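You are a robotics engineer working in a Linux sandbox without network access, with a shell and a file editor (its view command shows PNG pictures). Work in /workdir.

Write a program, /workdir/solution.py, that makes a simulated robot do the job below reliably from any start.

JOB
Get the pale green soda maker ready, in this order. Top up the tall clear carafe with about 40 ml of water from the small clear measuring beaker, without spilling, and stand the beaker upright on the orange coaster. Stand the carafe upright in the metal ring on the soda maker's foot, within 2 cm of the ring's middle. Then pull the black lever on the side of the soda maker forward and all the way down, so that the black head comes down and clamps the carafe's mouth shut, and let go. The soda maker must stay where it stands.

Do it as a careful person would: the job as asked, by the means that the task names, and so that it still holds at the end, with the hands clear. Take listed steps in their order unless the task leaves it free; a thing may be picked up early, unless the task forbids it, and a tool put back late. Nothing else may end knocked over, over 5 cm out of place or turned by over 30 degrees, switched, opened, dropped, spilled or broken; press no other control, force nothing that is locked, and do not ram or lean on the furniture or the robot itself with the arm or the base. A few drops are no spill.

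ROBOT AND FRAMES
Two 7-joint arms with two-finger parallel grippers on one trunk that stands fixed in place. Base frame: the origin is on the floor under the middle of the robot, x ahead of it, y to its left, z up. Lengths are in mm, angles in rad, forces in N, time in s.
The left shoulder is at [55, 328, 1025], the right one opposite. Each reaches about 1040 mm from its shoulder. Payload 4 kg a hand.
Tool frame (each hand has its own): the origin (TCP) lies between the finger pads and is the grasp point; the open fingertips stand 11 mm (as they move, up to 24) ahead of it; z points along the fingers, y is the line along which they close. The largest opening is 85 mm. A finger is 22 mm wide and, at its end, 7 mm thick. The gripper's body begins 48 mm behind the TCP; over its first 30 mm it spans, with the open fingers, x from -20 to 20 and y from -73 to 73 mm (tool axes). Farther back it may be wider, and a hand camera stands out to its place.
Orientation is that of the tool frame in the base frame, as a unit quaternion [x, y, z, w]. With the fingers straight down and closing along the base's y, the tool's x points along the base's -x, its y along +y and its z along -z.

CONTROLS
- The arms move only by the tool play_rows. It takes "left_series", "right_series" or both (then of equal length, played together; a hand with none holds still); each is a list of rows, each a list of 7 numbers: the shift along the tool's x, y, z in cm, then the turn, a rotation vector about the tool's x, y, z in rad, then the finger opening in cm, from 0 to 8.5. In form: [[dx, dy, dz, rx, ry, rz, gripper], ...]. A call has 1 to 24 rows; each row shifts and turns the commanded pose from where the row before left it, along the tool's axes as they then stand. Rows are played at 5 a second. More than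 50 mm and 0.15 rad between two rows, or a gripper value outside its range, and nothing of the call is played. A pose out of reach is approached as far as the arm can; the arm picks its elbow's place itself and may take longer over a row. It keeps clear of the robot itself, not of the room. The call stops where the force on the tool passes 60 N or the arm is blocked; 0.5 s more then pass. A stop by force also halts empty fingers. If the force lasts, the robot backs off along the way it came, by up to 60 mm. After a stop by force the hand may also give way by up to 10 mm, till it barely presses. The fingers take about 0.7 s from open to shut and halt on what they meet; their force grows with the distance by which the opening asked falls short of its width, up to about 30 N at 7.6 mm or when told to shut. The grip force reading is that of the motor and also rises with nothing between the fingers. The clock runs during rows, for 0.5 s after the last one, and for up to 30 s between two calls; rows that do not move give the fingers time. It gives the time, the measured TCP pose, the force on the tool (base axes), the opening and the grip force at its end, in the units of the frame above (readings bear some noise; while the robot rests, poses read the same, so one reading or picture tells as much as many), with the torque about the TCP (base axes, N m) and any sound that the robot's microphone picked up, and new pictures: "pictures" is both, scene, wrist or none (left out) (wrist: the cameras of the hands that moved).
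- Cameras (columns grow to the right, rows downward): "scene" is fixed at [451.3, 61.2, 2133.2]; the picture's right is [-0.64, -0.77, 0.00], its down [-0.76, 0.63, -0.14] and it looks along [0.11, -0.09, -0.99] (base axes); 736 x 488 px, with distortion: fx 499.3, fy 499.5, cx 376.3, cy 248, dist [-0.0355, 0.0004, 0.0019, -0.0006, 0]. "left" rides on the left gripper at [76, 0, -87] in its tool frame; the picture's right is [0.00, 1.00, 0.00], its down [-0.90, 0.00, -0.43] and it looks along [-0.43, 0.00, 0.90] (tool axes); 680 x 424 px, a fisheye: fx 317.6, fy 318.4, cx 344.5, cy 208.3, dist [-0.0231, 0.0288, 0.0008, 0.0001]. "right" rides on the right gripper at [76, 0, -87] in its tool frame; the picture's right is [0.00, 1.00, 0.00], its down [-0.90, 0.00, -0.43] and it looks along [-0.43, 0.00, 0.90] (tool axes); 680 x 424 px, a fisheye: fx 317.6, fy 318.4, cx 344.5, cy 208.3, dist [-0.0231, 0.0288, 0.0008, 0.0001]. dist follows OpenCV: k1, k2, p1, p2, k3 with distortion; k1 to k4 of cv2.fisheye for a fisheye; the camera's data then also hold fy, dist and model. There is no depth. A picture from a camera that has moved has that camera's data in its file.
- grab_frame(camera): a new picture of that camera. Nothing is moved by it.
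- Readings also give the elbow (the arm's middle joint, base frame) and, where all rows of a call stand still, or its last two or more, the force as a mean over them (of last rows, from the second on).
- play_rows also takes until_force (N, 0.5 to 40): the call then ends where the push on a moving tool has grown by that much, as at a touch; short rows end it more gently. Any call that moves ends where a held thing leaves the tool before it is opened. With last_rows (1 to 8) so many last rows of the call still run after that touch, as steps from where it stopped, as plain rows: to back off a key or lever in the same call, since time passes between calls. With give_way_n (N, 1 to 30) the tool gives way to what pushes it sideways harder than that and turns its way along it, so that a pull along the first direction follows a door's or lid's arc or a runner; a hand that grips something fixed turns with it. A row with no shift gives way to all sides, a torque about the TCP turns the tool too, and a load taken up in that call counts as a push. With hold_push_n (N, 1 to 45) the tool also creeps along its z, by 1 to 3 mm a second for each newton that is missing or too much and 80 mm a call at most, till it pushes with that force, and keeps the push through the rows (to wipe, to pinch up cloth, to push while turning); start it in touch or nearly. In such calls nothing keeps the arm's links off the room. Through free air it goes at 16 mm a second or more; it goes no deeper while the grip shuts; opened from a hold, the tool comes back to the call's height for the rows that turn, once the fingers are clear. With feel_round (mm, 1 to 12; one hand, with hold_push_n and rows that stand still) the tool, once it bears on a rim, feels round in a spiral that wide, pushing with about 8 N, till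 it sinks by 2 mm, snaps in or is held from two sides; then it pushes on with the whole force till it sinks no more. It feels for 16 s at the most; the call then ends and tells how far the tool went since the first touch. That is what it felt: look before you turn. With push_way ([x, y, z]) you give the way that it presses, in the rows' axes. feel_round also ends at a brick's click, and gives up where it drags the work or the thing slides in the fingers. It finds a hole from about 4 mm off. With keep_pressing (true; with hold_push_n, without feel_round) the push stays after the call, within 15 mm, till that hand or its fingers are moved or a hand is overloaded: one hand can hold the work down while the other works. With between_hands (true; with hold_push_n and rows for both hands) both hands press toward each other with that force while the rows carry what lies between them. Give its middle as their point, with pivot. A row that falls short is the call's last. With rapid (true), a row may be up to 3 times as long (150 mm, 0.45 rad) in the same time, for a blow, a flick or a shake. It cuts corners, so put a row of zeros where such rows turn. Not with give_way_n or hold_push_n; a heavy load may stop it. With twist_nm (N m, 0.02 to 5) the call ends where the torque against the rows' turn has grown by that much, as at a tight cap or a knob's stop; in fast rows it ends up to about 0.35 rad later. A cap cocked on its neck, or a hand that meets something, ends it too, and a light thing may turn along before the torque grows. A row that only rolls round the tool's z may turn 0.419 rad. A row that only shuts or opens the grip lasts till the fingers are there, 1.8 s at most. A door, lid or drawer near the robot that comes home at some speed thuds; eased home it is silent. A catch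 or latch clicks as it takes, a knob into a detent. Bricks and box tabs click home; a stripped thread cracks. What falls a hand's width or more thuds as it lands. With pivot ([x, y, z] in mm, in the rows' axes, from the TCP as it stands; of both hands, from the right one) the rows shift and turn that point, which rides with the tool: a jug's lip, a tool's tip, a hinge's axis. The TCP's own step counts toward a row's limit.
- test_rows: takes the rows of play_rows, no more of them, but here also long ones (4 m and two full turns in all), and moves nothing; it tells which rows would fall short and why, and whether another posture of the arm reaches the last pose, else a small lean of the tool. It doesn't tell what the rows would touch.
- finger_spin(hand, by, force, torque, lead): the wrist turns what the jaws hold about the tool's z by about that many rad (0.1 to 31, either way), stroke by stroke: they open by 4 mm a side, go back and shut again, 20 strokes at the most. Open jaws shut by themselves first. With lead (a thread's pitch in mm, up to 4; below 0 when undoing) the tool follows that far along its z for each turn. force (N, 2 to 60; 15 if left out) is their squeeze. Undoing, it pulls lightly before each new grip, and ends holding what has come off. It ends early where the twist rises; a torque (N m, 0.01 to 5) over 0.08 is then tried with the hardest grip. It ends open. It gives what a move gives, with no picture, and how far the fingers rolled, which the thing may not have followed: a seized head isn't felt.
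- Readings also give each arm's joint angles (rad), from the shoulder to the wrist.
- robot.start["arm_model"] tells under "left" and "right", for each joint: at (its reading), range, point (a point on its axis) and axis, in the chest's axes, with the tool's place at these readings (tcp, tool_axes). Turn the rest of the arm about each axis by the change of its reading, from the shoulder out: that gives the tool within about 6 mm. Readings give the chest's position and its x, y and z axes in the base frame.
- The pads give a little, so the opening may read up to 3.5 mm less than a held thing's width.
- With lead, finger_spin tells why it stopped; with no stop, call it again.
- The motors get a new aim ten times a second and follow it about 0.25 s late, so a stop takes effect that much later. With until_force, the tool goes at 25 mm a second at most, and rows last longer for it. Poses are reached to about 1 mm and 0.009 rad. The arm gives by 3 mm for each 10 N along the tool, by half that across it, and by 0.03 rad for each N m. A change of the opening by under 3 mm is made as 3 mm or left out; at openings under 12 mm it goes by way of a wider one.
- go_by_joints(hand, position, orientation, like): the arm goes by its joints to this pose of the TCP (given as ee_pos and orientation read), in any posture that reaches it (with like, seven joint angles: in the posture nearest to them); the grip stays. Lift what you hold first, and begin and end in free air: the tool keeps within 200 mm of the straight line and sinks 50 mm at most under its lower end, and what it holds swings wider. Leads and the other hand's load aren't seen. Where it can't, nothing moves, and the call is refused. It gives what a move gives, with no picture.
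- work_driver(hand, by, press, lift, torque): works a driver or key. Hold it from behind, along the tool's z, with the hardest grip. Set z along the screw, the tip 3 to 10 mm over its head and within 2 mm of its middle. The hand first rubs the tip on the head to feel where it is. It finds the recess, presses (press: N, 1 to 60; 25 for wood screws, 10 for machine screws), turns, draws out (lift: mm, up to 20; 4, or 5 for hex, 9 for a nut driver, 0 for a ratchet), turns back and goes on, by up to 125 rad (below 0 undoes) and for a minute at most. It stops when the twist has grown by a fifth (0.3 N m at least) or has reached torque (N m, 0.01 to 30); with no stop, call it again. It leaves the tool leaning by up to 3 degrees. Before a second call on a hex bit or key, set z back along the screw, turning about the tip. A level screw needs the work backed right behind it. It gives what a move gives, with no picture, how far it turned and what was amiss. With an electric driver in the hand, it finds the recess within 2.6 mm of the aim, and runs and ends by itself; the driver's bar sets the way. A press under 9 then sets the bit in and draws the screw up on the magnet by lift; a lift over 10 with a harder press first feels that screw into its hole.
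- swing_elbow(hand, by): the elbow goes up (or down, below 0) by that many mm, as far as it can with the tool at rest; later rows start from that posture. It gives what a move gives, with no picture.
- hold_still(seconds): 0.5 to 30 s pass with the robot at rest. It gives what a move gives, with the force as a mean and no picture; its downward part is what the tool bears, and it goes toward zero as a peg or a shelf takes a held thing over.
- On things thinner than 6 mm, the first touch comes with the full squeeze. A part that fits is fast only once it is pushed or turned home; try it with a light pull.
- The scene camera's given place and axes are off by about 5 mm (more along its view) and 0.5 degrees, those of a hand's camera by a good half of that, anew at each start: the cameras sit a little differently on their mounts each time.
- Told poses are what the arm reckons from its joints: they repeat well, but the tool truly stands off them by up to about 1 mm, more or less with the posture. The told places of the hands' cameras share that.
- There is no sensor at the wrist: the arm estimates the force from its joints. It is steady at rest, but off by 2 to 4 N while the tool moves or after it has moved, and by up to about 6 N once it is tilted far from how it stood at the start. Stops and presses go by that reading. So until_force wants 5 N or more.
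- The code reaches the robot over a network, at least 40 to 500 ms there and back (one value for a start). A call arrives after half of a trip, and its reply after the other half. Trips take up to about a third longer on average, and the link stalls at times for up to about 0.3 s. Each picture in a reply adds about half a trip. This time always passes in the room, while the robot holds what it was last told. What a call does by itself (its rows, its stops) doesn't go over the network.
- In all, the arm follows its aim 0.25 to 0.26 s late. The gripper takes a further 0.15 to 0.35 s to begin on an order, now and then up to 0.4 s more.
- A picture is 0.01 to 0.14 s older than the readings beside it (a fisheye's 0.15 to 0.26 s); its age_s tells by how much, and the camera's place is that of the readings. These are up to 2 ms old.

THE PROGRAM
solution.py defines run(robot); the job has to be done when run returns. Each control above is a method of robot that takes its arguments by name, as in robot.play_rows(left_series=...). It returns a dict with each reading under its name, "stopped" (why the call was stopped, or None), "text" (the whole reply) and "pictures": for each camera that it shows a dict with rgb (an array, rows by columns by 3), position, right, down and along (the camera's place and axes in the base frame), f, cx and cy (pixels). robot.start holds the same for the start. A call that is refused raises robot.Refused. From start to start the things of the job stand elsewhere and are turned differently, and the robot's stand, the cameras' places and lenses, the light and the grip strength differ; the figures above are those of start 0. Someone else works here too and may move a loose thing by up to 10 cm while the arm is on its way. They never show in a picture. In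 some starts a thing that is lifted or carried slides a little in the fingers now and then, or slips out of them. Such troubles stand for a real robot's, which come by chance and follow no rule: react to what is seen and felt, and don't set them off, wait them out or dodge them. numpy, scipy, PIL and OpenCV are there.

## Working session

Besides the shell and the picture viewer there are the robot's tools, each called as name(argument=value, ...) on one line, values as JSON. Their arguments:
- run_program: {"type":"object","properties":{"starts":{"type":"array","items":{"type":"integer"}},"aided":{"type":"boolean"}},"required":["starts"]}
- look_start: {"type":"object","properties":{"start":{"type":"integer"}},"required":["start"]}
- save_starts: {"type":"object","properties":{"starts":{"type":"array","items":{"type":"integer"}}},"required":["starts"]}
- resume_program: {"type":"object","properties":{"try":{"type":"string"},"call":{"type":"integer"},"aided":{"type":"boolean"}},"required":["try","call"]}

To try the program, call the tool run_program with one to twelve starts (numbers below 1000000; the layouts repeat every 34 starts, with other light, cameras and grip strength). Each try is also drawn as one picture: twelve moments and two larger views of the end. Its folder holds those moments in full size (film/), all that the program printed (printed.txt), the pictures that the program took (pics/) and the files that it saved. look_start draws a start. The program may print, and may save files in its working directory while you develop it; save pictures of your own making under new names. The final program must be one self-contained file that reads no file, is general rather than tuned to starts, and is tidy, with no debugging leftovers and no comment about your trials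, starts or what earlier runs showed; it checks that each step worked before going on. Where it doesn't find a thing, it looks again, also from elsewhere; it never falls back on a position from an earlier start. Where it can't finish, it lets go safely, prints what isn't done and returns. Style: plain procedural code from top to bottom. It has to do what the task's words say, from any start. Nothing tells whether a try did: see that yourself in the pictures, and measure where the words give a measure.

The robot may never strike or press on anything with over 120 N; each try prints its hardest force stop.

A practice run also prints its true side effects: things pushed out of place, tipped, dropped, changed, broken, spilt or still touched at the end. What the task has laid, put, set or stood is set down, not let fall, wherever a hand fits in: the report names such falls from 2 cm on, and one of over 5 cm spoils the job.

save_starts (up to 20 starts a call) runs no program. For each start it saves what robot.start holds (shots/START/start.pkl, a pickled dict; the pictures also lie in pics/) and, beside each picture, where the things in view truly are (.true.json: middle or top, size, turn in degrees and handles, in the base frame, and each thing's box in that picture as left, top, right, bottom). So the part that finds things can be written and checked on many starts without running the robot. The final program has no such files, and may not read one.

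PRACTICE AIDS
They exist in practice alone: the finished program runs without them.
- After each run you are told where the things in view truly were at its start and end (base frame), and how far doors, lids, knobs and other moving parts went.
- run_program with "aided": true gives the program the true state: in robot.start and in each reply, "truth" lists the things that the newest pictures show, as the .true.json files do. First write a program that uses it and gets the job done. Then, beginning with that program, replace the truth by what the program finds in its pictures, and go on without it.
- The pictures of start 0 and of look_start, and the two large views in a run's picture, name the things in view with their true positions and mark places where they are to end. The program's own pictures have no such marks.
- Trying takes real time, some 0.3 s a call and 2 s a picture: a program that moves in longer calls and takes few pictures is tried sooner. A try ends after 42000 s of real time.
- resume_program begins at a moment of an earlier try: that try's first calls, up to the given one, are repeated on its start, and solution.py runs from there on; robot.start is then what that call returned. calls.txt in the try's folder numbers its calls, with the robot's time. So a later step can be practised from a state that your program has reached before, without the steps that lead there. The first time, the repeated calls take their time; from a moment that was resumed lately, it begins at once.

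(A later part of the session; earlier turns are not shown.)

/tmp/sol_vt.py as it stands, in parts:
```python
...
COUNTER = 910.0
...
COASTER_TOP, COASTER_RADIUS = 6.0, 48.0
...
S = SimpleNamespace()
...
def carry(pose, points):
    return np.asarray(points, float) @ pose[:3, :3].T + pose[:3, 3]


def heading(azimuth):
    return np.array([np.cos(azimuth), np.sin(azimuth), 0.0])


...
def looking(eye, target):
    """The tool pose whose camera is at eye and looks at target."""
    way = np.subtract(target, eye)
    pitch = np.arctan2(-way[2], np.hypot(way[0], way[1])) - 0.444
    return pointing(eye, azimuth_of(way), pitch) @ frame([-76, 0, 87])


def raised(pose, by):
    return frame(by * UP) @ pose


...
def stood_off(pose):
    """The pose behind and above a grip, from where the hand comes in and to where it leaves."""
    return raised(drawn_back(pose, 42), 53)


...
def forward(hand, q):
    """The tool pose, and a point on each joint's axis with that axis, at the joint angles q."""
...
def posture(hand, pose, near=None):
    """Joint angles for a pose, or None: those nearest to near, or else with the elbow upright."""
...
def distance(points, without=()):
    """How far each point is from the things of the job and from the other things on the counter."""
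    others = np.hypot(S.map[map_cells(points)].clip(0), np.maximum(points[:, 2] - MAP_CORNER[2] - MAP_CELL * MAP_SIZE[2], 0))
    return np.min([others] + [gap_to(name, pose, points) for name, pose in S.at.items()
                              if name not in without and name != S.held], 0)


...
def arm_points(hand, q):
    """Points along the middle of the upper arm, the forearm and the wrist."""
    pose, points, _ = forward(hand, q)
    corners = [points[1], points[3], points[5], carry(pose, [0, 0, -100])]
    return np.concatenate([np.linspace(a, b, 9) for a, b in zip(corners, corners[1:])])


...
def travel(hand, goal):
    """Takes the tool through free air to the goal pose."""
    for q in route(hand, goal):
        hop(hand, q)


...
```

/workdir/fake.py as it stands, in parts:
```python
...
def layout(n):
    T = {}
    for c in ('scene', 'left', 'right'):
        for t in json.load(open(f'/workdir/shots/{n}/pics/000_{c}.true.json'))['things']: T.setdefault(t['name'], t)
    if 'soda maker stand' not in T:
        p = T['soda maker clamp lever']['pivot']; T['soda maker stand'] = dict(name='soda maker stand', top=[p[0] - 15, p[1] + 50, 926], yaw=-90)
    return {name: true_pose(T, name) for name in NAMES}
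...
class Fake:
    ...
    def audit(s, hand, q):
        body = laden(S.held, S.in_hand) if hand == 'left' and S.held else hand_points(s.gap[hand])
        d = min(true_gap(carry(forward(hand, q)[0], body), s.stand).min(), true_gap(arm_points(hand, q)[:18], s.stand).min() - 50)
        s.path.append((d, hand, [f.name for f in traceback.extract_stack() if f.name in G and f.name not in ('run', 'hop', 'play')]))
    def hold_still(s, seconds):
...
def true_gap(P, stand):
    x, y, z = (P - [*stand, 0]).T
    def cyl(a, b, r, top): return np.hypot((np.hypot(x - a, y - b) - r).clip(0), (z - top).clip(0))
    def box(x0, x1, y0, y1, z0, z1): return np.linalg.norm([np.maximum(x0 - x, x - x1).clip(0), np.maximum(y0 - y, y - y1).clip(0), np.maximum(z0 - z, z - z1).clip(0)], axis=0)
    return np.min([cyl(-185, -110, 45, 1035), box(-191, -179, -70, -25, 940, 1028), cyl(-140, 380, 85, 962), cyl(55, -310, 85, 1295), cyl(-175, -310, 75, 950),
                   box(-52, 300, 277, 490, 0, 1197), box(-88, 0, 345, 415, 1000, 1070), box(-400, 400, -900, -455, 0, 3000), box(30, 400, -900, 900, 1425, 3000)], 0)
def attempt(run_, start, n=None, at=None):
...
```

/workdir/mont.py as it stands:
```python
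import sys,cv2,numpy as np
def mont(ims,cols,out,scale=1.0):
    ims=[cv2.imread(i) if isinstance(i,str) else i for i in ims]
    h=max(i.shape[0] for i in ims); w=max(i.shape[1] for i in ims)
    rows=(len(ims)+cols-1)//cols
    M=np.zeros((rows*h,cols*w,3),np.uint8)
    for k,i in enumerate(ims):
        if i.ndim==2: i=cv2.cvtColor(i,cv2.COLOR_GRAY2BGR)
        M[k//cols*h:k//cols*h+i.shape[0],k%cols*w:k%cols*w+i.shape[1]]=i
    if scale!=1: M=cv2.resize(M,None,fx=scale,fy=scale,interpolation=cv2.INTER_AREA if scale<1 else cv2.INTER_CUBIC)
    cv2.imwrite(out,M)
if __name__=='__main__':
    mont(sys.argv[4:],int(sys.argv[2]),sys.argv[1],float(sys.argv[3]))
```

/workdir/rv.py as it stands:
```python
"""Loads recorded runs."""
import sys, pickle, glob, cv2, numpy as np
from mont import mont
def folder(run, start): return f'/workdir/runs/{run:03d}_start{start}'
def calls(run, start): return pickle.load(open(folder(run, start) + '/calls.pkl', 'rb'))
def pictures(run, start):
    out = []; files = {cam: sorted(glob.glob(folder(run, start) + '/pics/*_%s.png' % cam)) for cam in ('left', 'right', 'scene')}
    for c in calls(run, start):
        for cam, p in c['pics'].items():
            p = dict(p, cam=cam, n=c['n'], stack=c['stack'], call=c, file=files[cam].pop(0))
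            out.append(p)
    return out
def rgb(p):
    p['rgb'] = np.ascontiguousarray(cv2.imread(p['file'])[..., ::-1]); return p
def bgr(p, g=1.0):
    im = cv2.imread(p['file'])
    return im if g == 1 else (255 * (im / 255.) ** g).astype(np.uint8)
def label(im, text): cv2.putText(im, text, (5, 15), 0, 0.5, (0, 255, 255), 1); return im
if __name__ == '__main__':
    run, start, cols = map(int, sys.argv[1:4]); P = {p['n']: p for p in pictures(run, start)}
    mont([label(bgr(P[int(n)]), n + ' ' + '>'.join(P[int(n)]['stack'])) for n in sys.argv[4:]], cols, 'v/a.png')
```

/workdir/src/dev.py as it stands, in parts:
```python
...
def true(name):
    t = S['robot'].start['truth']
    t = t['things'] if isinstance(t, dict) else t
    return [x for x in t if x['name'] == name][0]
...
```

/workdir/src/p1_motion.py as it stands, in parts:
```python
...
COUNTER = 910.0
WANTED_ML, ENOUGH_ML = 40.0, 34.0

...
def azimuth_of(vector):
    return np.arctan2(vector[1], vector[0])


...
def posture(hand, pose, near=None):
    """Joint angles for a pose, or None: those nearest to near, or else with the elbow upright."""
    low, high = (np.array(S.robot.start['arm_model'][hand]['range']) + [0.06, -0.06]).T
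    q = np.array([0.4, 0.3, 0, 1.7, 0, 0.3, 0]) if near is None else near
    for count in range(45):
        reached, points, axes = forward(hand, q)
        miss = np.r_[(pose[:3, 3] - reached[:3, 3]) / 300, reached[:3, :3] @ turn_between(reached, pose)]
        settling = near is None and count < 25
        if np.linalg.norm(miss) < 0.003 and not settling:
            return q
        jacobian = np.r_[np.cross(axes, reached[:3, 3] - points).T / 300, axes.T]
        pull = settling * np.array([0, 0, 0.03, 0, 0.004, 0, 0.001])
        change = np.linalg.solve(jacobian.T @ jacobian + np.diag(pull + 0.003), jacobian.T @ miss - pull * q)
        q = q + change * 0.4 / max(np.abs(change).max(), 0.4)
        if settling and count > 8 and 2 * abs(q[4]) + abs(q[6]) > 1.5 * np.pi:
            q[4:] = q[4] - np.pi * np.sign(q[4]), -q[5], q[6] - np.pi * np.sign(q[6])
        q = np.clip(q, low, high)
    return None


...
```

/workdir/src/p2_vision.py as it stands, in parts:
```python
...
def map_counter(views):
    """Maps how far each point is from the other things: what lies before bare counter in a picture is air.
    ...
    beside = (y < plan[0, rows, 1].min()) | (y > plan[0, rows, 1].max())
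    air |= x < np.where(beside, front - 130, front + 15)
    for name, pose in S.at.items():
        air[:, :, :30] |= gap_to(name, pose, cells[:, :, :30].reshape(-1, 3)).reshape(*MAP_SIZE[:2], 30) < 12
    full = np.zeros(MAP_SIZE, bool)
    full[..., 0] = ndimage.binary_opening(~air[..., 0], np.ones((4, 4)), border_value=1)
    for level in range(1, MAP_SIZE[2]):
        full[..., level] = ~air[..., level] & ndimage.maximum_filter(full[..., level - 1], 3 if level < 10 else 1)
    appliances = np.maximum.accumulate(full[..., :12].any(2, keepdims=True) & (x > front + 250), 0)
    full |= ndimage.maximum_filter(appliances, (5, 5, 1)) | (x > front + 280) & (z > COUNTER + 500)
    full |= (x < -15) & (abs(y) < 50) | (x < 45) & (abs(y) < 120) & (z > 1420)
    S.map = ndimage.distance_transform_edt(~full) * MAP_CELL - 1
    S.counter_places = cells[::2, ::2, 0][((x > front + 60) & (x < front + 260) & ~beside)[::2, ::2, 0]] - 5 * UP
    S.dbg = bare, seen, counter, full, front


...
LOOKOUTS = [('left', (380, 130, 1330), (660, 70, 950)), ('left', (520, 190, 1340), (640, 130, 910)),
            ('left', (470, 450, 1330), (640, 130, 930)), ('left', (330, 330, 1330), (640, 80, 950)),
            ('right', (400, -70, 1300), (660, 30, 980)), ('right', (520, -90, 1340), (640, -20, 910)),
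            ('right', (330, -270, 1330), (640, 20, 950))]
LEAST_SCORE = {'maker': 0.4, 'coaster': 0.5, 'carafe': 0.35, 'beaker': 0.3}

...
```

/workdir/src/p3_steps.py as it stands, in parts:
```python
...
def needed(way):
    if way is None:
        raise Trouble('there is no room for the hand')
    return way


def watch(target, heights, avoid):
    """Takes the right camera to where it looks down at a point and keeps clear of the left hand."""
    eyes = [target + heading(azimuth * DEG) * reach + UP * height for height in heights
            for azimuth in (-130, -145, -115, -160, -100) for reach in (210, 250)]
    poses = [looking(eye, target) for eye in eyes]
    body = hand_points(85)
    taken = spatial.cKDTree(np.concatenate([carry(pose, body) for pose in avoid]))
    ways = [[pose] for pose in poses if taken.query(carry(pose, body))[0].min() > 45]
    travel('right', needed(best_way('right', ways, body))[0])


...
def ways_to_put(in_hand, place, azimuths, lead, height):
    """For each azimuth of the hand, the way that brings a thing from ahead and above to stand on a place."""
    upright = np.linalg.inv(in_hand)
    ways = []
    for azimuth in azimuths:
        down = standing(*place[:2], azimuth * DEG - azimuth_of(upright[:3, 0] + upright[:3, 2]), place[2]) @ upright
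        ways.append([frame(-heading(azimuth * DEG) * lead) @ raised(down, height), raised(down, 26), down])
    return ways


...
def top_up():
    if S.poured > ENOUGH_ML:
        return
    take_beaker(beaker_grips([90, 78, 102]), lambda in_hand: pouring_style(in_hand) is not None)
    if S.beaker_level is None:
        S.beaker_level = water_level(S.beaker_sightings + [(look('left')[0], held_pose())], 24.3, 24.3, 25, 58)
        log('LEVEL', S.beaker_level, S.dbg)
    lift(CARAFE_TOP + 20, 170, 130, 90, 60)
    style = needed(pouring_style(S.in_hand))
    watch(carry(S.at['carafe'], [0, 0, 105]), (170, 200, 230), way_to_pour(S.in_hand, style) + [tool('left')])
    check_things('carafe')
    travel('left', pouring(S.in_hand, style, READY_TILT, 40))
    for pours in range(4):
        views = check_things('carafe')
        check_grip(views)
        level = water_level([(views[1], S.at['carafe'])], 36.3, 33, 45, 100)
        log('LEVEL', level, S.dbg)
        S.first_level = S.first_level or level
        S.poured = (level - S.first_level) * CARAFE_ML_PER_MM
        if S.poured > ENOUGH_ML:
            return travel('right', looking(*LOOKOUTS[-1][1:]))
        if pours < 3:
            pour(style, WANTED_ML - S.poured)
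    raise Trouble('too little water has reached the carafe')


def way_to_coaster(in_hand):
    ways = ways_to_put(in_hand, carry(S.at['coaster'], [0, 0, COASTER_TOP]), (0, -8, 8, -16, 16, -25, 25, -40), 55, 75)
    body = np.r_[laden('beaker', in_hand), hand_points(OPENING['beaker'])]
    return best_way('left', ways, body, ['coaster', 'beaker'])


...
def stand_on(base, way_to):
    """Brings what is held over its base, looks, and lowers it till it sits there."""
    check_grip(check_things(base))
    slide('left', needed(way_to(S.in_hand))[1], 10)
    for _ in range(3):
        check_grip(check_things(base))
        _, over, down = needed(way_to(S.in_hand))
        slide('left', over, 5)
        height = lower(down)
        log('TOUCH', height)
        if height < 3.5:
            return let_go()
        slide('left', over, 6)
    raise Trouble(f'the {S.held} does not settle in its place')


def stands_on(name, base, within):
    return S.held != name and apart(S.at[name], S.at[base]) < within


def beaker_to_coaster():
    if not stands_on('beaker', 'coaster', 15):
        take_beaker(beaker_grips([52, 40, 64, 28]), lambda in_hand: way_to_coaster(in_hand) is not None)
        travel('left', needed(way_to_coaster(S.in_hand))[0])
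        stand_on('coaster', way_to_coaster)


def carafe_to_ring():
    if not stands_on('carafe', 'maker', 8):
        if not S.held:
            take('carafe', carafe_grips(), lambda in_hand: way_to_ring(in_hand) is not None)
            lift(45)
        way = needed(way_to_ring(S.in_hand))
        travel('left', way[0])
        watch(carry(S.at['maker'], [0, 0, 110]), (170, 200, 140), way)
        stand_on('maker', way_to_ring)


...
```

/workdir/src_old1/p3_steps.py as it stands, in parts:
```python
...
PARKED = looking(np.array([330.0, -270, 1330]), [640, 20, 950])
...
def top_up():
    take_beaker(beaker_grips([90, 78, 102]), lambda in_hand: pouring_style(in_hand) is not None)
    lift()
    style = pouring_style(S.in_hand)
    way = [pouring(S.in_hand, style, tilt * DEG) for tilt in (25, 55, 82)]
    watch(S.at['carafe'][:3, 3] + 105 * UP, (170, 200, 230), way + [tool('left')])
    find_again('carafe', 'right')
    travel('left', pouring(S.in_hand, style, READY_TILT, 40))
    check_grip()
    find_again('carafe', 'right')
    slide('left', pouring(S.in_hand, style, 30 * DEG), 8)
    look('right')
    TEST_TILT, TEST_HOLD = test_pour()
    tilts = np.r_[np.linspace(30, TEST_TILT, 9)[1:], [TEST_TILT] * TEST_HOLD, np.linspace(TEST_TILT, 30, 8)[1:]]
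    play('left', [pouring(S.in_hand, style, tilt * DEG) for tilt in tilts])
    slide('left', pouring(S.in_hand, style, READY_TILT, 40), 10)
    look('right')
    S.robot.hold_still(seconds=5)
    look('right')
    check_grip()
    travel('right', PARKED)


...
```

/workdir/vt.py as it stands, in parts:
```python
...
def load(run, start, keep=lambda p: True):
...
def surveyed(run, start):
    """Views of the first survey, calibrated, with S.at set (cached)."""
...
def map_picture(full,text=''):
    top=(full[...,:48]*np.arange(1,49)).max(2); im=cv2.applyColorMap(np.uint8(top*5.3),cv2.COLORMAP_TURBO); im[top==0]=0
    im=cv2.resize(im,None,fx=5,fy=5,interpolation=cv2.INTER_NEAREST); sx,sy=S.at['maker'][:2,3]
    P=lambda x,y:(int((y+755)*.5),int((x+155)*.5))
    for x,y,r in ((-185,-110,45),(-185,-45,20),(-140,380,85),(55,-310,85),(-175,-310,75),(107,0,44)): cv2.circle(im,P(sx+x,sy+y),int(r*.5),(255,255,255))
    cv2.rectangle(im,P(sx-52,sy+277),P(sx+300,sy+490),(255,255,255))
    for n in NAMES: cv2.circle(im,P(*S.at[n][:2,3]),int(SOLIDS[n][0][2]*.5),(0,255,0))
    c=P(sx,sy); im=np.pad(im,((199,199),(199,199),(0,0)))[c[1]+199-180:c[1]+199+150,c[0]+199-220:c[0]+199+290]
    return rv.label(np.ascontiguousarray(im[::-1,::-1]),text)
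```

```bash
cd /workdir && export OMP_NUM_THREADS=1 OPENBLAS_NUM_THREADS=1 && python - <<'E'
import json
for t in json.load(open('shots/0/pics/000_scene.true.json'))['things']+json.load(open('shots/0/pics/000_left.true.json'))['things']:
    if 'pasta' in t['name'] or 'blender' in t['name'] or 'pitcher' in t['name']: print(t['name'], t.get('centre'), t.get('size'), t.get('yaw'))
from fake import *
for n in range(34):
    L=layout(n); s=L['maker'][:2,3]; builtins.print(n, s.astype(int).tolist(), (L['coaster'][:2,3]-s).astype(int).tolist(), end='; ')
E
sed -i 's/full |= ndimage.maximum_filter(appliances, (5, 5, 1))/S.dbg = appliances\n    full |= ndimage.maximum_filter(appliances, (5, 5, 1))/; s/    S.dbg = bare, seen, counter, full, front/    S.dbg = bare, seen, counter, full, S.dbg/' src/p2_vision.py
cat > t_app.py <<'E'
from vt import *
ims=[]
for run,start in [tuple(map(int,a.split('_'))) for a in sys.argv[1:]]:
    V=surveyed(run,start); map_counter(V); A=S.dbg[4][...,0]; sx,sy=S.at['maker'][:2,3]
    j0=int((sy+100+750)/10); out=[]
    for dx in (-30,0,30,60,100,150):
        i=int(round((sx+dx+150)/10)); k=np.flatnonzero(A[i,j0:]); out.append(int(-750+10*(j0+k[0])-sy-277) if len(k) else None)
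    print(run,start,int(sx),out,'front',int(S.front-sx))
E
(python t_app.py 13_0 13_1 13_6 13_9 13_12 13_18 12_0 12_12 9_2 9_5 > /tmp/a.txt 2>&1 &  python t_app.py 9_8 10_0 10_3 10_4 10_7 10_12 10_14 10_16 10_18 10_23 10_24 > /tmp/b.txt 2>&1; wait; echo; cat /tmp/a.txt /tmp/b.txt)
```

```text
yellow pasta dish [565.0, 320.0, 936.0] [170.0, 170.0, 52.0] 90.0
white milk pitcher [520.0, -150.0, 972.0] [130.0, 90.0, 125.0] -90.0
pasta die ring [639.0, 320.0, 1035.0] None None
pasta maker start button [651.0, 275.0, 1123.0] None None
blender speed dial [667.0, -370.0, 995.0] None None
blender jug [760.0, -395.0, 1163.0] [190.0, 136.0, 205.0] -90.0
blender lid [760.0, -370.0, 1272.0] [148.0, 144.0, 39.0] -90.0
yellow pasta dish [565.0, 320.0, 936.0] [170.0, 170.0, 52.0] 90.0
white milk pitcher [520.0, -150.0, 972.0] [130.0, 90.0, 125.0] -90.0
pasta die ring [639.0, 320.0, 1035.0] None None
pasta maker start button [651.0, 275.0, 1123.0] None None
blender speed dial [667.0, -370.0, 995.0] None None
blender jug [760.0, -395.0, 1163.0] [190.0, 136.0, 205.0] -90.0
blender lid [760.0, -370.0, 1272.0] [148.0, 144.0, 39.0] -90.0
0 [705, -60] [111, 196]; 1 [755, -60] [54, 162]; 2 [755, -60] [23, 186]; 3 [755, -110] [68, 159]; 4 [805, -60] [76, 190]; 5 [705, -60] [61, 159]; 6 [705, -110] [89, 191]; 7 [755, -10] [75, 159]; 8 [805, -10] [25, 171]; 9 [755, -60] [104, 195]; 10 [755, -10] [82, 135]; 11 [755, -10] [102, 130]; 12 [755, -60] [3, 151]; 13 [755, -10] [25, 188]; 14 [755, -60] [-23, 180]; 15 [705, -60] [111, 170]; 16 [805, -60] [23, 172]; 17 [755, -10] [3, 145]; 18 [705, -10] [17, 189]; 19 [805, -10] [23, 195]; 20 [805, -60] [43, 181]; 21 [755, -110] [12, 197]; 22 [755, -10] [77, 184]; 23 [805, -10] [106, 135]; 24 [705, -10] [151, 130]; 25 [755, -60] [-61, 156]; 26 [705, -60] [-5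, 196]; 27 [755, -60] [98, 189]; 28 [755, -110] [55, 143]; 29 [805, -60] [33, 169]; 30 [755, -60] [42, 165]; 31 [755, -10] [0, 156]; 32 [755, -60] [50, 200]; 33 [805, -60] [-24, 178]; 
13 0 702 [None, 52, 52, -7, -7, -7] front -272
13 1 755 [22, 22, 12, 12, 12, 12] front -282
13 6 704 [None, -6, -6, -6, -6, -6] front -274
13 9 755 [22, 2, -7, -7, -7, -7] front -285
13 12 754 [None, 22, 12, 12, 12, 12] front -281
13 18 705 [-7, -7, -7, -7, -7, -7] front -280
12 0 702 [None, 51, 51, -8, -8, -8] front -272
12 12 754 [None, 22, 12, 12, 12, 12] front -281
9 2 755 [-6, -6, -6, -6, -6, -6] front -280
9 5 704 [None, 2, 2, 2, 2, 2] front -276
9 8 803 [-9, -9, -9, -9, -9, -9] front -288
10 0 703 [None, 51, 51, -8, -8, -8] front -273
10 3 753 [13, 3, 3, 3, 3, 3] front -286
10 4 804 [12, -7, -7, -7, -7, -7] front -287
10 7 756 [1, -8, -8, -8, -8, -8] front -280
10 12 755 [13, 13, 13, 13, 13, 13] front -285
10 14 754 [None, 1, 1, 1, 1, 1] front -282
10 16 803 [3, 3, 3, 3, 3, 3] front -288
10 18 705 [-8, -8, -8, -8, -8, -8] front -282
10 23 803 [11, 11, 11, 11, 11, 11] front -288
10 24 703 [None, 22, 22, 22, 22, 22] front -275
```

```bash
cd /workdir && export OMP_NUM_THREADS=1 OPENBLAS_NUM_THREADS=1 && python - <<'E'
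p=open('src/p2_vision.py').read()
p=p.replace("ndimage.maximum_filter(appliances, (5, 5, 1))","ndimage.maximum_filter(appliances, (7, 3, 1))")
open('src/p2_vision.py','w').write(p)
p=open('src/p3_steps.py').read()
p=p.replace('''    """For each azimuth of the hand, the way that brings a thing from ahead and above to stand on a place."""''','''    """For each azimuth of the hand, its way to stand a thing on a place: ahead and above, over it, down and away."""''')
p=p.replace("raised(down, 26), down])","raised(down, 26), down, stood_off(down)])")
p=p.replace("_, over, down = needed(way_to(S.in_hand))","over, down = needed(way_to(S.in_hand))[1:3]")
p=p.replace('''    ways = ways_to_put(in_hand, carry(S.at['coaster'], [0, 0, COASTER_TOP]), (0, -8, 8, -16, 16, -25, 25, -40), 55, 75)
''','''    ways = [way for aside in (0, -11, 11) for way in ways_to_put(
        in_hand, S.at['coaster'][:3, 3] + [0, aside, COASTER_TOP], (0, -8, 8, -16, 16, -25, 25, -40), 55, 75)]
''')
p=p.replace("stands_on('beaker', 'coaster', 15)","stands_on('beaker', 'coaster', 20)")
p=p.replace("def watch(target, heights, avoid):","def watch(target, avoid):").replace("for height in heights\n            for azimuth in (-130","for height in (170, 200, 230, 260)\n            for azimuth in (-130")
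p=p.replace("poses = [looking(eye, target) for eye in eyes]","poses = [looking(eye, target) for eye in eyes] + [PARKED]")
p=p.replace("105]), (170, 200, 230), way_to_pour","105]), way_to_pour").replace("110]), (170, 200, 140), way)","110]), way)")
p=p.replace("travel('right', looking(*LOOKOUTS[-1][1:]))","travel('right', PARKED)")
open('src/p3_steps.py','w').write(p)
p=open('src/p2_vision.py').read()
p=p.replace("LEAST_SCORE = {","PARKED = looking(*LOOKOUTS[-1][1:])\nLEAST_SCORE = {")
open('src/p2_vision.py','w').write(p)
E
python - <<'E'
from fake import *
S.robot=Fake(0)
for hand,eye,t in LOOKOUTS+[('right',(360,-270,1330),(640,20,950)),('right',(380,-250,1330),(640,20,950)),('right',(380,-280,1350),(640,20,950)),('left',(370,330,1330),(640,80,950)),('left',(390,330,1340),(640,80,950))]:
    for k in range(4):
        p=looking(eye+min(k,1)*35*heading(2.4*k),t); q=posture(hand,p)
        builtins.print(hand,eye,k,None if q is None else (np.round(q,1).tolist(),np.round(forward(hand,q)[1][3]).tolist()))
E
```

```text
left (380, 130, 1330) 0 ([0.8, -0.3, -0.1, 2.1, 1.0, 0.7, -1.3], [-28.0, 429.0, 1424.0])
left (380, 130, 1330) 1 ([0.2, -0.5, -0.4, 2.2, 0.4, 0.4, -0.7], [-140.0, 374.0, 1392.0])
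left (380, 130, 1330) 2 ([1.1, -0.2, -0.0, 2.0, 1.1, 1.0, -1.5], [32.0, 398.0, 1439.0])
left (380, 130, 1330) 3 ([0.4, -0.4, -0.2, 2.1, 0.3, 0.4, -0.5], [-86.0, 390.0, 1415.0])
left (520, 190, 1340) 0 ([0.2, -0.1, 0.0, 1.6, -0.3, 0.9, 0.4], [26.0, 341.0, 1444.0])
left (520, 190, 1340) 1 ([0.1, -0.2, 0.0, 1.7, -0.5, 0.9, 0.7], [-5.0, 340.0, 1440.0])
left (520, 190, 1340) 2 ([0.5, -0.0, -0.0, 1.6, 0.2, 0.9, -0.3], [46.0, 343.0, 1445.0])
left (520, 190, 1340) 3 ([-0.1, 0.0, -0.0, 1.5, -0.6, 1.1, 0.9], [73.0, 336.0, 1445.0])
left (470, 450, 1330) 0 ([-0.9, 0.3, -0.0, 1.5, -1.1, 1.8, 1.9], [147.0, 439.0, 1422.0])
left (470, 450, 1330) 1 ([-0.9, 0.3, -0.0, 1.5, -1.1, 1.8, 2.0], [136.0, 445.0, 1422.0])
left (470, 450, 1330) 2 ([-0.8, 0.3, -0.0, 1.6, -1.1, 1.7, 1.9], [131.0, 410.0, 1432.0])
left (470, 450, 1330) 3 ([-0.9, 0.5, -0.1, 1.3, -1.1, 1.9, 1.9], [180.0, 477.0, 1400.0])
left (330, 330, 1330) 0 ([-1.0, -0.3, 0.0, 2.2, -1.2, 1.6, 1.9], [-14.0, 226.0, 1426.0])
left (330, 330, 1330) 1 ([1.8, -1.4, 0.1, 2.2, 1.1, 1.4, -0.7], [152.0, 732.0, 1106.0])
left (330, 330, 1330) 2 ([0.9, -0.9, 0.5, 2.3, 0.2, 0.5, 0.2], [-125.0, 594.0, 1295.0])
left (330, 330, 1330) 3 ([-1.0, -0.2, 0.0, 2.1, -1.2, 1.6, 2.0], [19.0, 277.0, 1440.0])
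right (400, -70, 1300) 0 ([0.9, -0.2, -0.1, 2.1, 1.4, 0.5, -1.6], [14.0, -392.0, 1438.0])
right (400, -70, 1300) 1 ([1.2, -0.1, -0.0, 2.1, 1.4, 0.8, -1.8], [47.0, -375.0, 1443.0])
right (400, -70, 1300) 2 ([0.2, -0.3, -0.4, 2.2, 0.0, 0.0, -0.1], [-61.0, -358.0, 1427.0])
right (400, -70, 1300) 3 ([1.0, -0.1, -0.0, 2.0, 1.3, 0.7, -1.6], [46.0, -361.0, 1444.0])
right (520, -90, 1340) 0 ([0.4, -0.0, 0.0, 1.6, -0.1, 0.8, 0.1], [59.0, -336.0, 1445.0])
right (520, -90, 1340) 1 ([0.7, -0.0, -0.0, 1.6, 0.4, 0.9, -0.5], [58.0, -339.0, 1445.0])
right (520, -90, 1340) 2 ([0.2, -0.0, 0.0, 1.6, -0.5, 0.9, 0.7], [58.0, -336.0, 1445.0])
right (520, -90, 1340) 3 ([0.6, 0.1, 0.0, 1.4, 0.1, 1.0, -0.2], [95.0, -314.0, 1444.0])
right (330, -270, 1330) 0 ([1.1, -0.9, 0.6, 2.3, 0.3, 0.4, 0.1], [-76.0, -636.0, 1280.0])
right (330, -270, 1330) 1 ([0.9, -0.8, 0.4, 2.3, 0.1, 0.3, 0.2], [-135.0, -575.0, 1306.0])
right (330, -270, 1330) 2 ([-0.9, -0.3, 0.0, 2.2, -1.3, 1.6, 2.0], [-13.0, -249.0, 1431.0])
right (330, -270, 1330) 3 ([-0.4, -0.4, 0.1, 2.2, -1.3, 1.2, 1.7], [-97.0, -268.0, 1410.0])
right (360, -270, 1330) 0 ([-0.6, -0.3, 0.0, 2.2, -1.3, 1.4, 1.9], [-43.0, -263.0, 1427.0])
right (360, -270, 1330) 1 ([1.0, -0.8, 0.5, 2.3, 0.1, 0.3, 0.3], [-96.0, -587.0, 1319.0])
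right (360, -270, 1330) 2 ([-0.8, -0.2, 0.0, 2.1, -1.3, 1.5, 2.0], [2.0, -281.0, 1439.0])
right (360, -270, 1330) 3 ([-0.4, -0.3, 0.1, 2.2, -1.3, 1.2, 1.7], [-59.0, -286.0, 1426.0])
right (380, -250, 1330) 0 ([-0.5, -0.3, 0.0, 2.2, -1.3, 1.2, 1.8], [-50.0, -282.0, 1428.0])
right (380, -250, 1330) 1 ([1.0, -0.7, 0.5, 2.3, -0.1, 0.3, 0.4], [-83.0, -557.0, 1349.0])
right (380, -250, 1330) 2 ([-0.6, -0.2, 0.0, 2.1, -1.3, 1.4, 1.9], [-4.0, -289.0, 1439.0])
right (380, -250, 1330) 3 ([-0.2, -0.3, 0.1, 2.1, -1.2, 1.0, 1.7], [-56.0, -308.0, 1429.0])
right (380, -280, 1350) 0 ([-0.6, -0.2, 0.0, 2.1, -1.2, 1.4, 1.8], [-21.0, -280.0, 1435.0])
right (380, -280, 1350) 1 ([-0.5, -0.4, 0.1, 2.1, -1.2, 1.3, 1.7], [-78.0, -260.0, 1416.0])
right (380, -280, 1350) 2 ([-0.7, -0.1, 0.0, 2.0, -1.2, 1.6, 1.9], [19.0, -299.0, 1442.0])
right (380, -280, 1350) 3 ([-0.4, -0.2, 0.0, 2.0, -1.2, 1.3, 1.7], [-29.0, -295.0, 1434.0])
left (370, 330, 1330) 0 ([-0.8, -0.2, 0.0, 2.1, -1.2, 1.5, 1.9], [-3.0, 269.0, 1436.0])
left (370, 330, 1330) 1 ([-1.0, -0.2, 0.0, 2.1, -1.2, 1.6, 2.0], [13.0, 266.0, 1438.0])
left (370, 330, 1330) 2 ([-0.6, -0.3, 0.1, 2.1, -1.2, 1.3, 1.7], [-50.0, 256.0, 1424.0])
left (370, 330, 1330) 3 ([-0.9, -0.1, 0.0, 2.0, -1.2, 1.6, 2.0], [38.0, 313.0, 1445.0])
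left (390, 330, 1340) 0 ([-0.8, -0.2, 0.0, 2.0, -1.2, 1.5, 1.8], [6.0, 286.0, 1440.0])
left (390, 330, 1340) 1 ([-0.9, -0.2, 0.0, 2.0, -1.2, 1.6, 1.9], [16.0, 281.0, 1440.0])
left (390, 330, 1340) 2 ([-0.6, -0.3, 0.1, 2.1, -1.2, 1.3, 1.7], [-36.0, 274.0, 1431.0])
left (390, 330, 1340) 3 ([-0.8, -0.0, 0.0, 1.9, -1.2, 1.6, 1.9], [50.0, 327.0, 1445.0])
```

```bash
cd /workdir && export OMP_NUM_THREADS=1 OPENBLAS_NUM_THREADS=1 && python - <<'E'
p=open('src/p1_motion.py').read()
p=p.replace('''    q = np.array([0.4, 0.3, 0, 1.7, 0, 0.3, 0]) if near is None else near
''','''    side = 1 if hand == 'left' else -1
    inward = np.clip(-side * azimuth_of(carry(pose, [0, 0, -WRIST]) - SHOULDER * [1, side, 1]), -1.3, 1.3)
    q = np.array([inward, 0.1, 0, 1.7, 0, 0.3, 0]) if near is None else near
''')
p=p.replace("WANTED_ML, ENOUGH_ML","SHOULDER, WRIST = np.array([55.0, 328, 1025]), 320.0\nWANTED_ML, ENOUGH_ML",1)
open('src/p1_motion.py','w').write(p)
p=open('src/p2_vision.py').read()
p=p.replace("(330, 330, 1330)","(355, 330, 1335)").replace("(330, -270, 1330)","(355, -270, 1335)")
open('src/p2_vision.py','w').write(p)
E
python - <<'E'
from fake import *
S.robot=Fake(0)
p,pts,_=forward('left',np.array([.4,.3,0,1.7,0,.3,0])); builtins.print(carry(np.linalg.inv(p),pts[5]),pts[1])
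for hand,eye,t in LOOKOUTS:
    builtins.print(hand,eye,[np.round(posture(hand,looking(eye+min(k,1)*35*heading(2.4*k),t))[:3],1).tolist() for k in range(8)])
E
A=""; B=""; for n in $(seq 0 33); do m=$(python -c "
from fake import layout
x=layout($n)['maker'][0,3]; print({705:['13_0','13_6','13_18'],755:['13_1','13_9','13_12'],805:['13_9','13_1','10_4']}[int(x)][$n%3])"); echo "$m:$n"; done > layouts.txt
cat > allfake.sh <<'E'
#!/bin/bash
export OMP_NUM_THREADS=1 OPENBLAS_NUM_THREADS=1; cd /workdir
python fake.py $(head -17 layouts.txt) > /tmp/a.txt 2>&1 & python fake.py $(tail -17 layouts.txt) > /tmp/b.txt 2>&1; wait; cat /tmp/a.txt /tmp/b.txt | cut -c1-230
E
chmod +x allfake.sh; ./allfake.sh
```

```text
[ 1.14210933e-02 -2.06311916e-01 -3.09499760e+02] [  62.14653684  334.86813643 1024.7       ]
left (380, 130, 1330) [[0.8, -0.3, -0.1], [0.2, -0.5, -0.4], [1.1, -0.2, -0.0], [0.4, -0.4, -0.2], [1.1, -0.3, -0.1], [0.9, -0.2, -0.1], [0.3, -0.5, -0.3], [1.2, -0.2, -0.0]]
left (520, 190, 1340) [[0.2, -0.1, 0.0], [0.1, -0.2, 0.0], [0.5, -0.0, -0.0], [-0.1, 0.0, -0.0], [0.3, -0.2, 0.0], [0.2, 0.0, -0.0], [-0.0, -0.1, 0.0], [0.5, -0.1, -0.0]]
left (470, 450, 1330) [[-0.9, 0.3, -0.0], [-0.9, 0.3, -0.0], [-0.8, 0.3, -0.0], [-0.9, 0.5, -0.1], [-0.9, 0.2, -0.0], [-0.8, 0.4, -0.1], [-0.9, 0.4, -0.1], [-0.8, 0.2, -0.0]]
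left (355, 330, 1335) [[-0.9, -0.3, 0.0], [-1.1, -0.2, 0.0], [-0.7, -0.4, 0.1], [-0.9, -0.1, 0.0], [-1.0, -0.4, 0.0], [-0.7, -0.2, 0.0], [-1.0, -0.2, 0.0], [-0.8, -0.4, 0.1]]
right (400, -70, 1300) [[0.9, -0.2, -0.1], [1.2, -0.1, -0.0], [0.2, -0.3, -0.4], [1.0, -0.1, -0.0], [1.1, -0.2, -0.0], [0.2, -0.2, -0.4], [1.1, -0.1, -0.0], [-0.0, -0.4, -0.6]]
right (520, -90, 1340) [[0.4, -0.0, 0.0], [0.7, -0.0, -0.0], [0.2, -0.0, 0.0], [0.6, 0.1, 0.0], [0.5, -0.1, -0.0], [0.2, 0.1, -0.0], [0.7, 0.0, 0.0], [0.3, -0.1, 0.0]]
right (355, -270, 1335) [[-0.6, -0.3, 0.0], [-0.5, -0.5, 0.1], [-0.8, -0.2, 0.0], [-0.4, -0.3, 0.1], [-0.8, -0.4, 0.0], [-0.7, -0.2, 0.0], [-0.3, -0.5, 0.1], [-0.8, -0.3, 0.0]]
13_0:0 10s 39 hops, least 0 l carafe_to_ring>take>travel: b az166 p90 | b az180 p64 | c az-5 p8
13_9:1 9s 42 hops, least 28 l beaker_to_coaster>travel: b az-140 p90 | b az180 p52 | c az-20 p8
13_12:2 11s 42 hops, least 13 l carafe_to_ring>take>set_fingers: b az140 p90 | b az28 p40 | c az-20 p8
13_1:3 19s 46 hops, least 0 r top_up>travel: b az180 p90 | b az180 p52 | c az-20 p8 | jump 0.32 run | jump 0.34 run
13_1:4 8s 22 hops, least 35 l top_up>take_beaker>take: b az-140 p90 | !!! there is no room to set the beaker down @run>beaker_to_coaster>take_beaker>put_aside
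13_18:5 15s 38 hops, least 28 l carafe_to_ring>travel: b az14 p78 | b az0 p64 | c az-5 p8
13_0:6 11s 35 hops, least 19 l carafe_to_ring>take>set_fingers: b az180 p90 | b az166 p64 | c az-5 p8
13_9:7 12s 39 hops, least 8 l top_up>take_beaker>take: b az28 p78 | jump 0.33 top_up | b az0 p64 | c az-5 p8
10_4:8 16s 45 hops, least 8 r top_up>watch>travel: b az-166 p90 | b az180 p52 | c az-20 p8 | jump 0.31 run
13_1:9 18s 43 hops, least 2 r top_up>travel: b az-152 p90 | b az180 p52 | c az-20 p8
13_9:10 21s 47 hops, least 15 l top_up>take_beaker>take: b az152 p90 | b az180 p64 | c az-5 p8
13_12:11 13s 40 hops, least 0 l beaker_to_coaster>take_beaker>take: b az-140 p90 | b az0 p52 | c az-5 p8
13_1:12 11s 41 hops, least 16 l beaker_to_coaster>take_beaker>put_aside: b az140 p90 | b az180 p64 | c az-5 p8
13_9:13 11s 38 hops, least 12 r top_up>watch>travel: b az166 p90 | b az180 p64 | c az-5 p8
13_12:14 8s 37 hops, least 3 l beaker_to_coaster>take_beaker>put_aside: b az-152 p90 | b az180 p64 | c az-5 p8
13_0:15 13s 41 hops, least 0 r top_up>travel: b az-180 p90 | b az180 p52 | c az-20 p8
13_1:16 8s 26 hops, least 18 l top_up>take_beaker>take: b az-40 p90 | !!! there is no room to set the beaker down @run>beaker_to_coaster>take_beaker>put_aside
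13_12:17 8s 41 hops, least 7 l beaker_to_coaster>take_beaker>take: b az-152 p90 | b az0 p52 | c az-50 p8
13_0:18 9s 51 hops, least 0 l beaker_to_coaster>travel: b az-140 p90 | b az152 p64 | c az-65 p8
13_1:19 14s 38 hops, least 4 l carafe_to_ring>take>set_fingers: b az-152 p90 | b az180 p52 | c az-20 p8 | jump 0.31 run
10_4:20 12s 45 hops, least 16 r top_up>watch>travel: b az-152 p78 | b az-180 p52 | c az-20 p8 | jump 0.54 run
13_1:21 12s 40 hops, least 9 l carafe_to_ring>take>set_fingers: b az180 p90 | b az166 p52 | c az-20 p8 | jump 0.32 run | jump 0.34 run
13_9:22 12s 41 hops, least 25 l top_up>take_beaker>take: b az-152 p90 | b az166 p64 | c az-50 p8
10_4:23 6s 16 hops, least 54 r : c az-35 p8 | !!! there is no room to set the carafe down @run>top_up>take_beaker>put_aside
13_0:24 19s 37 hops, least 2 r top_up>travel: b az152 p78 | b az0 p52 | c az-20 p8
13_9:25 14s 42 hops, least 40 l carafe_to_ring>travel: b az180 p78 | c az-5 p8
13_18:26 8s 39 hops, least 14 l carafe_to_ring>take>set_fingers: b az-180 p90 | b az180 p52 | c az-20 p8
13_1:27 15s 41 hops, least 10 l carafe_to_ring>take>set_fingers: b az180 p90 | b az152 p52 | c az-20 p8
13_9:28 15s 40 hops, least 24 l top_up>take_beaker>take: b az-180 p90 | b az-166 p64 | c az-20 p8 | jump 0.32 run | jump 0.34 run
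10_4:29 11s 28 hops, least 19 l top_up>take_beaker>take: b az152 p90 | !!! there is no room to set the beaker down @run>beaker_to_coaster>take_beaker>put_aside
13_1:30 30s 17 hops, least 50 l top_up>take_beaker>take: c az-20 p8 | !!! there is no room to set the carafe down @run>top_up>take_beaker>put_aside
13_9:31 11s 37 hops, least 27 l carafe_to_ring>take>set_fingers: b az0 p78 | c az-5 p8
13_12:32 17s 43 hops, least 0 r top_up>watch>travel: b az180 p90 | b az180 p52 | c az-20 p8
13_9:33 13s 46 hops, least 0 l carafe_to_ring>take>set_fingers: b az-140 p90 | b az180 p52 | c az-20 p8 | jump 0.54 run
```

```bash
cd /workdir && export OMP_NUM_THREADS=1 OPENBLAS_NUM_THREADS=1 && python - <<'E'
import rv
T={}
for c in rv.calls(13,0):
    T.update({t['name']:t for t in c['reply'].get('truth') or []})
for n,t in T.items():
    if t.get('size'): print(n,t.get('centre'),t['size'],t.get('yaw'),end=' | ')
p=open('fake.py').read()
p=p.replace("""        d = min(true_gap(carry(forward(hand, q)[0], body), s.stand).min(), true_gap(arm_points(hand, q)[:18], s.stand).min() - 50)
        s.path.append((d, hand, ""","""        P = np.r_[carry(forward(hand, q)[0], body), arm_points(hand, q)[:18]]; D = true_gap(P, s.stand); D[:, -18:] -= 50
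        k, j = np.unravel_index(D.argmin(), D.shape); d = D[k, j]
        what = '%s %s %s %s map%.0f' % (hand[0], 'arm' if j >= len(body) else np.round(body[j]).astype(int).tolist(), 'pitcher handle dish blender berries pasta die fridge cabinet'.split()[k], np.round(P[j] - [*s.stand, 0]).astype(int).tolist(), distance(P[j:j + 1])[0] - 50 * (j >= len(body)))
        s.path.append((d, what, """).replace("return np.min([cyl(","return np.array([cyl(").replace("1425, 3000)], 0)","1425, 3000)])").replace("d[1][0]","d[1]")
open('fake.py','w').write(p)
E
(python fake.py 13_0:0 13_1:3 13_12:11 13_12:14 13_1:19 > /tmp/a.txt 2>&1 &  python fake.py 13_0:15 13_0:18 13_12:32 13_9:33 13_9:7 > /tmp/b.txt 2>&1; wait; echo; cat /tmp/a.txt /tmp/b.txt | cut -c1-150)
```

```text
small measuring beaker [630.0, 110.0, 945.0] [91.0, 52.0, 70.0] -179.0 | soda carafe [469.0, 42.0, 1007.0] [78.0, 78.0, 194.0] -118.0 | cork coaster [816.0, 136.0, 913.0] [96.0, 96.0, 6.0] -27.0 | soda maker stand None [86.0, 86.0] -90.0 | strawberry [531.0, -347.0, 929.0] [30.0, 34.0, 30.0] 86.0 | blue berry dish [530.0, -370.0, 921.0] [150.0, 150.0, 22.0] 90.0 | yellow pasta dish [565.0, 320.0, 936.0] [170.0, 170.0, 52.0] 90.0 | white milk pitcher [520.0, -150.0, 972.0] [130.0, 90.0, 125.0] -90.0 | blender jug [760.0, -395.0, 1163.0] [190.0, 136.0, 205.0] -90.0 | blender lid [760.0, -370.0, 1272.0] [148.0, 144.0, 39.0] -90.0 | pasta maker [780.0, 320.0, 1040.0] [206.0, 254.0, 260.0] -90.0 | pasta maker tub [810.0, 320.0, 1117.0] [122.0, 110.0, 94.0] -90.0 | soda maker [750.0, -60.0, 1086.0] [125.0, 230.0, 352.0] -90.0 | flour crock [560.0, 660.0, 965.0] [104.0, 104.0, 110.0] -90.0 | 
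13_0:0 11s 39 hops, least 0 l [-11, 54, 19] pitcher [-164, -77, 1032] map0 carafe_to_ring>take>travel: b az166 p90 | b az180 p64 | c az-5 p8
13_1:3 22s 46 hops, least 0 r [22, 45, -360] fridge [-374, -459, 1173] map19 top_up>travel: b az180 p90 | b az180 p52 | c az-20 p8 | jump 0.32 run | j
13_12:11 14s 40 hops, least 0 l [17, -68, -21] pasta [-50, 278, 1031] map9 beaker_to_coaster>take_beaker>take: b az-140 p90 | b az0 p52 | c az-5 p8
13_12:14 8s 37 hops, least 3 l [75, -33, -140] pasta [-54, 274, 1194] map19 beaker_to_coaster>take_beaker>put_aside: b az-152 p90 | b az180 p64 | c az
13_1:19 14s 38 hops, least 4 l [17, -78, -84] pasta [-41, 273, 1119] map19 carafe_to_ring>take>set_fingers: b az-152 p90 | b az180 p52 | c az-20 p8 | 
13_0:15 13s 41 hops, least 0 r [-22, 45, -360] fridge [-384, -455, 1143] map19 top_up>watch>travel: b az-180 p90 | b az180 p52 | c az-20 p8
13_0:18 11s 51 hops, least 0 l [17, -66, -45] pasta [-48, 277, 1080] map39 beaker_to_coaster>travel: b az-140 p90 | b az152 p64 | c az-65 p8
13_12:32 18s 43 hops, least 0 r [-11, 42, -20] fridge [-369, -470, 1281] map89 top_up>watch>travel: b az180 p90 | b az180 p52 | c az-20 p8
13_9:33 14s 46 hops, least 0 l [-17, -78, -45] pasta [-52, 277, 1068] map9 carafe_to_ring>take>set_fingers: b az-140 p90 | b az180 p52 | c az-20 p8 | 
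13_9:7 12s 39 hops, least 8 l [11, -47, 19] dish [-165, 290, 943] map9 top_up>take_beaker>take: b az28 p78 | jump 0.33 top_up | b az0 p64 | c az-5 p8
```

```bash
cd /workdir && export OMP_NUM_THREADS=1 OPENBLAS_NUM_THREADS=1 && python - <<'E'
p=open('src/p2_vision.py').read()
a=p.index('    appliances = np.maximum'); b=p.index('    full |= (x < -15)')
p=p[:a]+'''    appliances = (full & (x > front + 260) & (x < front + 420))[..., :12].any((0, 2), keepdims=True)
    full |= ndimage.maximum_filter(appliances, 3) & (x > front + 220) | (x > front + 280) & (z > COUNTER + 500)
'''+p[b:]
p=p.replace("full, S.dbg","full")
open('src/p2_vision.py','w').write(p)
p=open('vt.py').read()
p=p.replace("[c[1]+199-180:c[1]+199+150,c[0]+199-220:c[0]+199+290]","[c[1]+199-230:c[1]+199+130,c[0]+199-300:c[0]+199+290]").replace("    cv2.rectangle(im,P(sx-52","    cv2.rectangle(im,P(sx-400,sy-455),P(sx+300,sy-900),(255,255,255)); cv2.rectangle(im,P(sx-52")
open('vt.py','w').write(p)
E
python t_map.py 13_0 13_1 13_6 13_12 13_18 10_4
```

```text
(no output)
```

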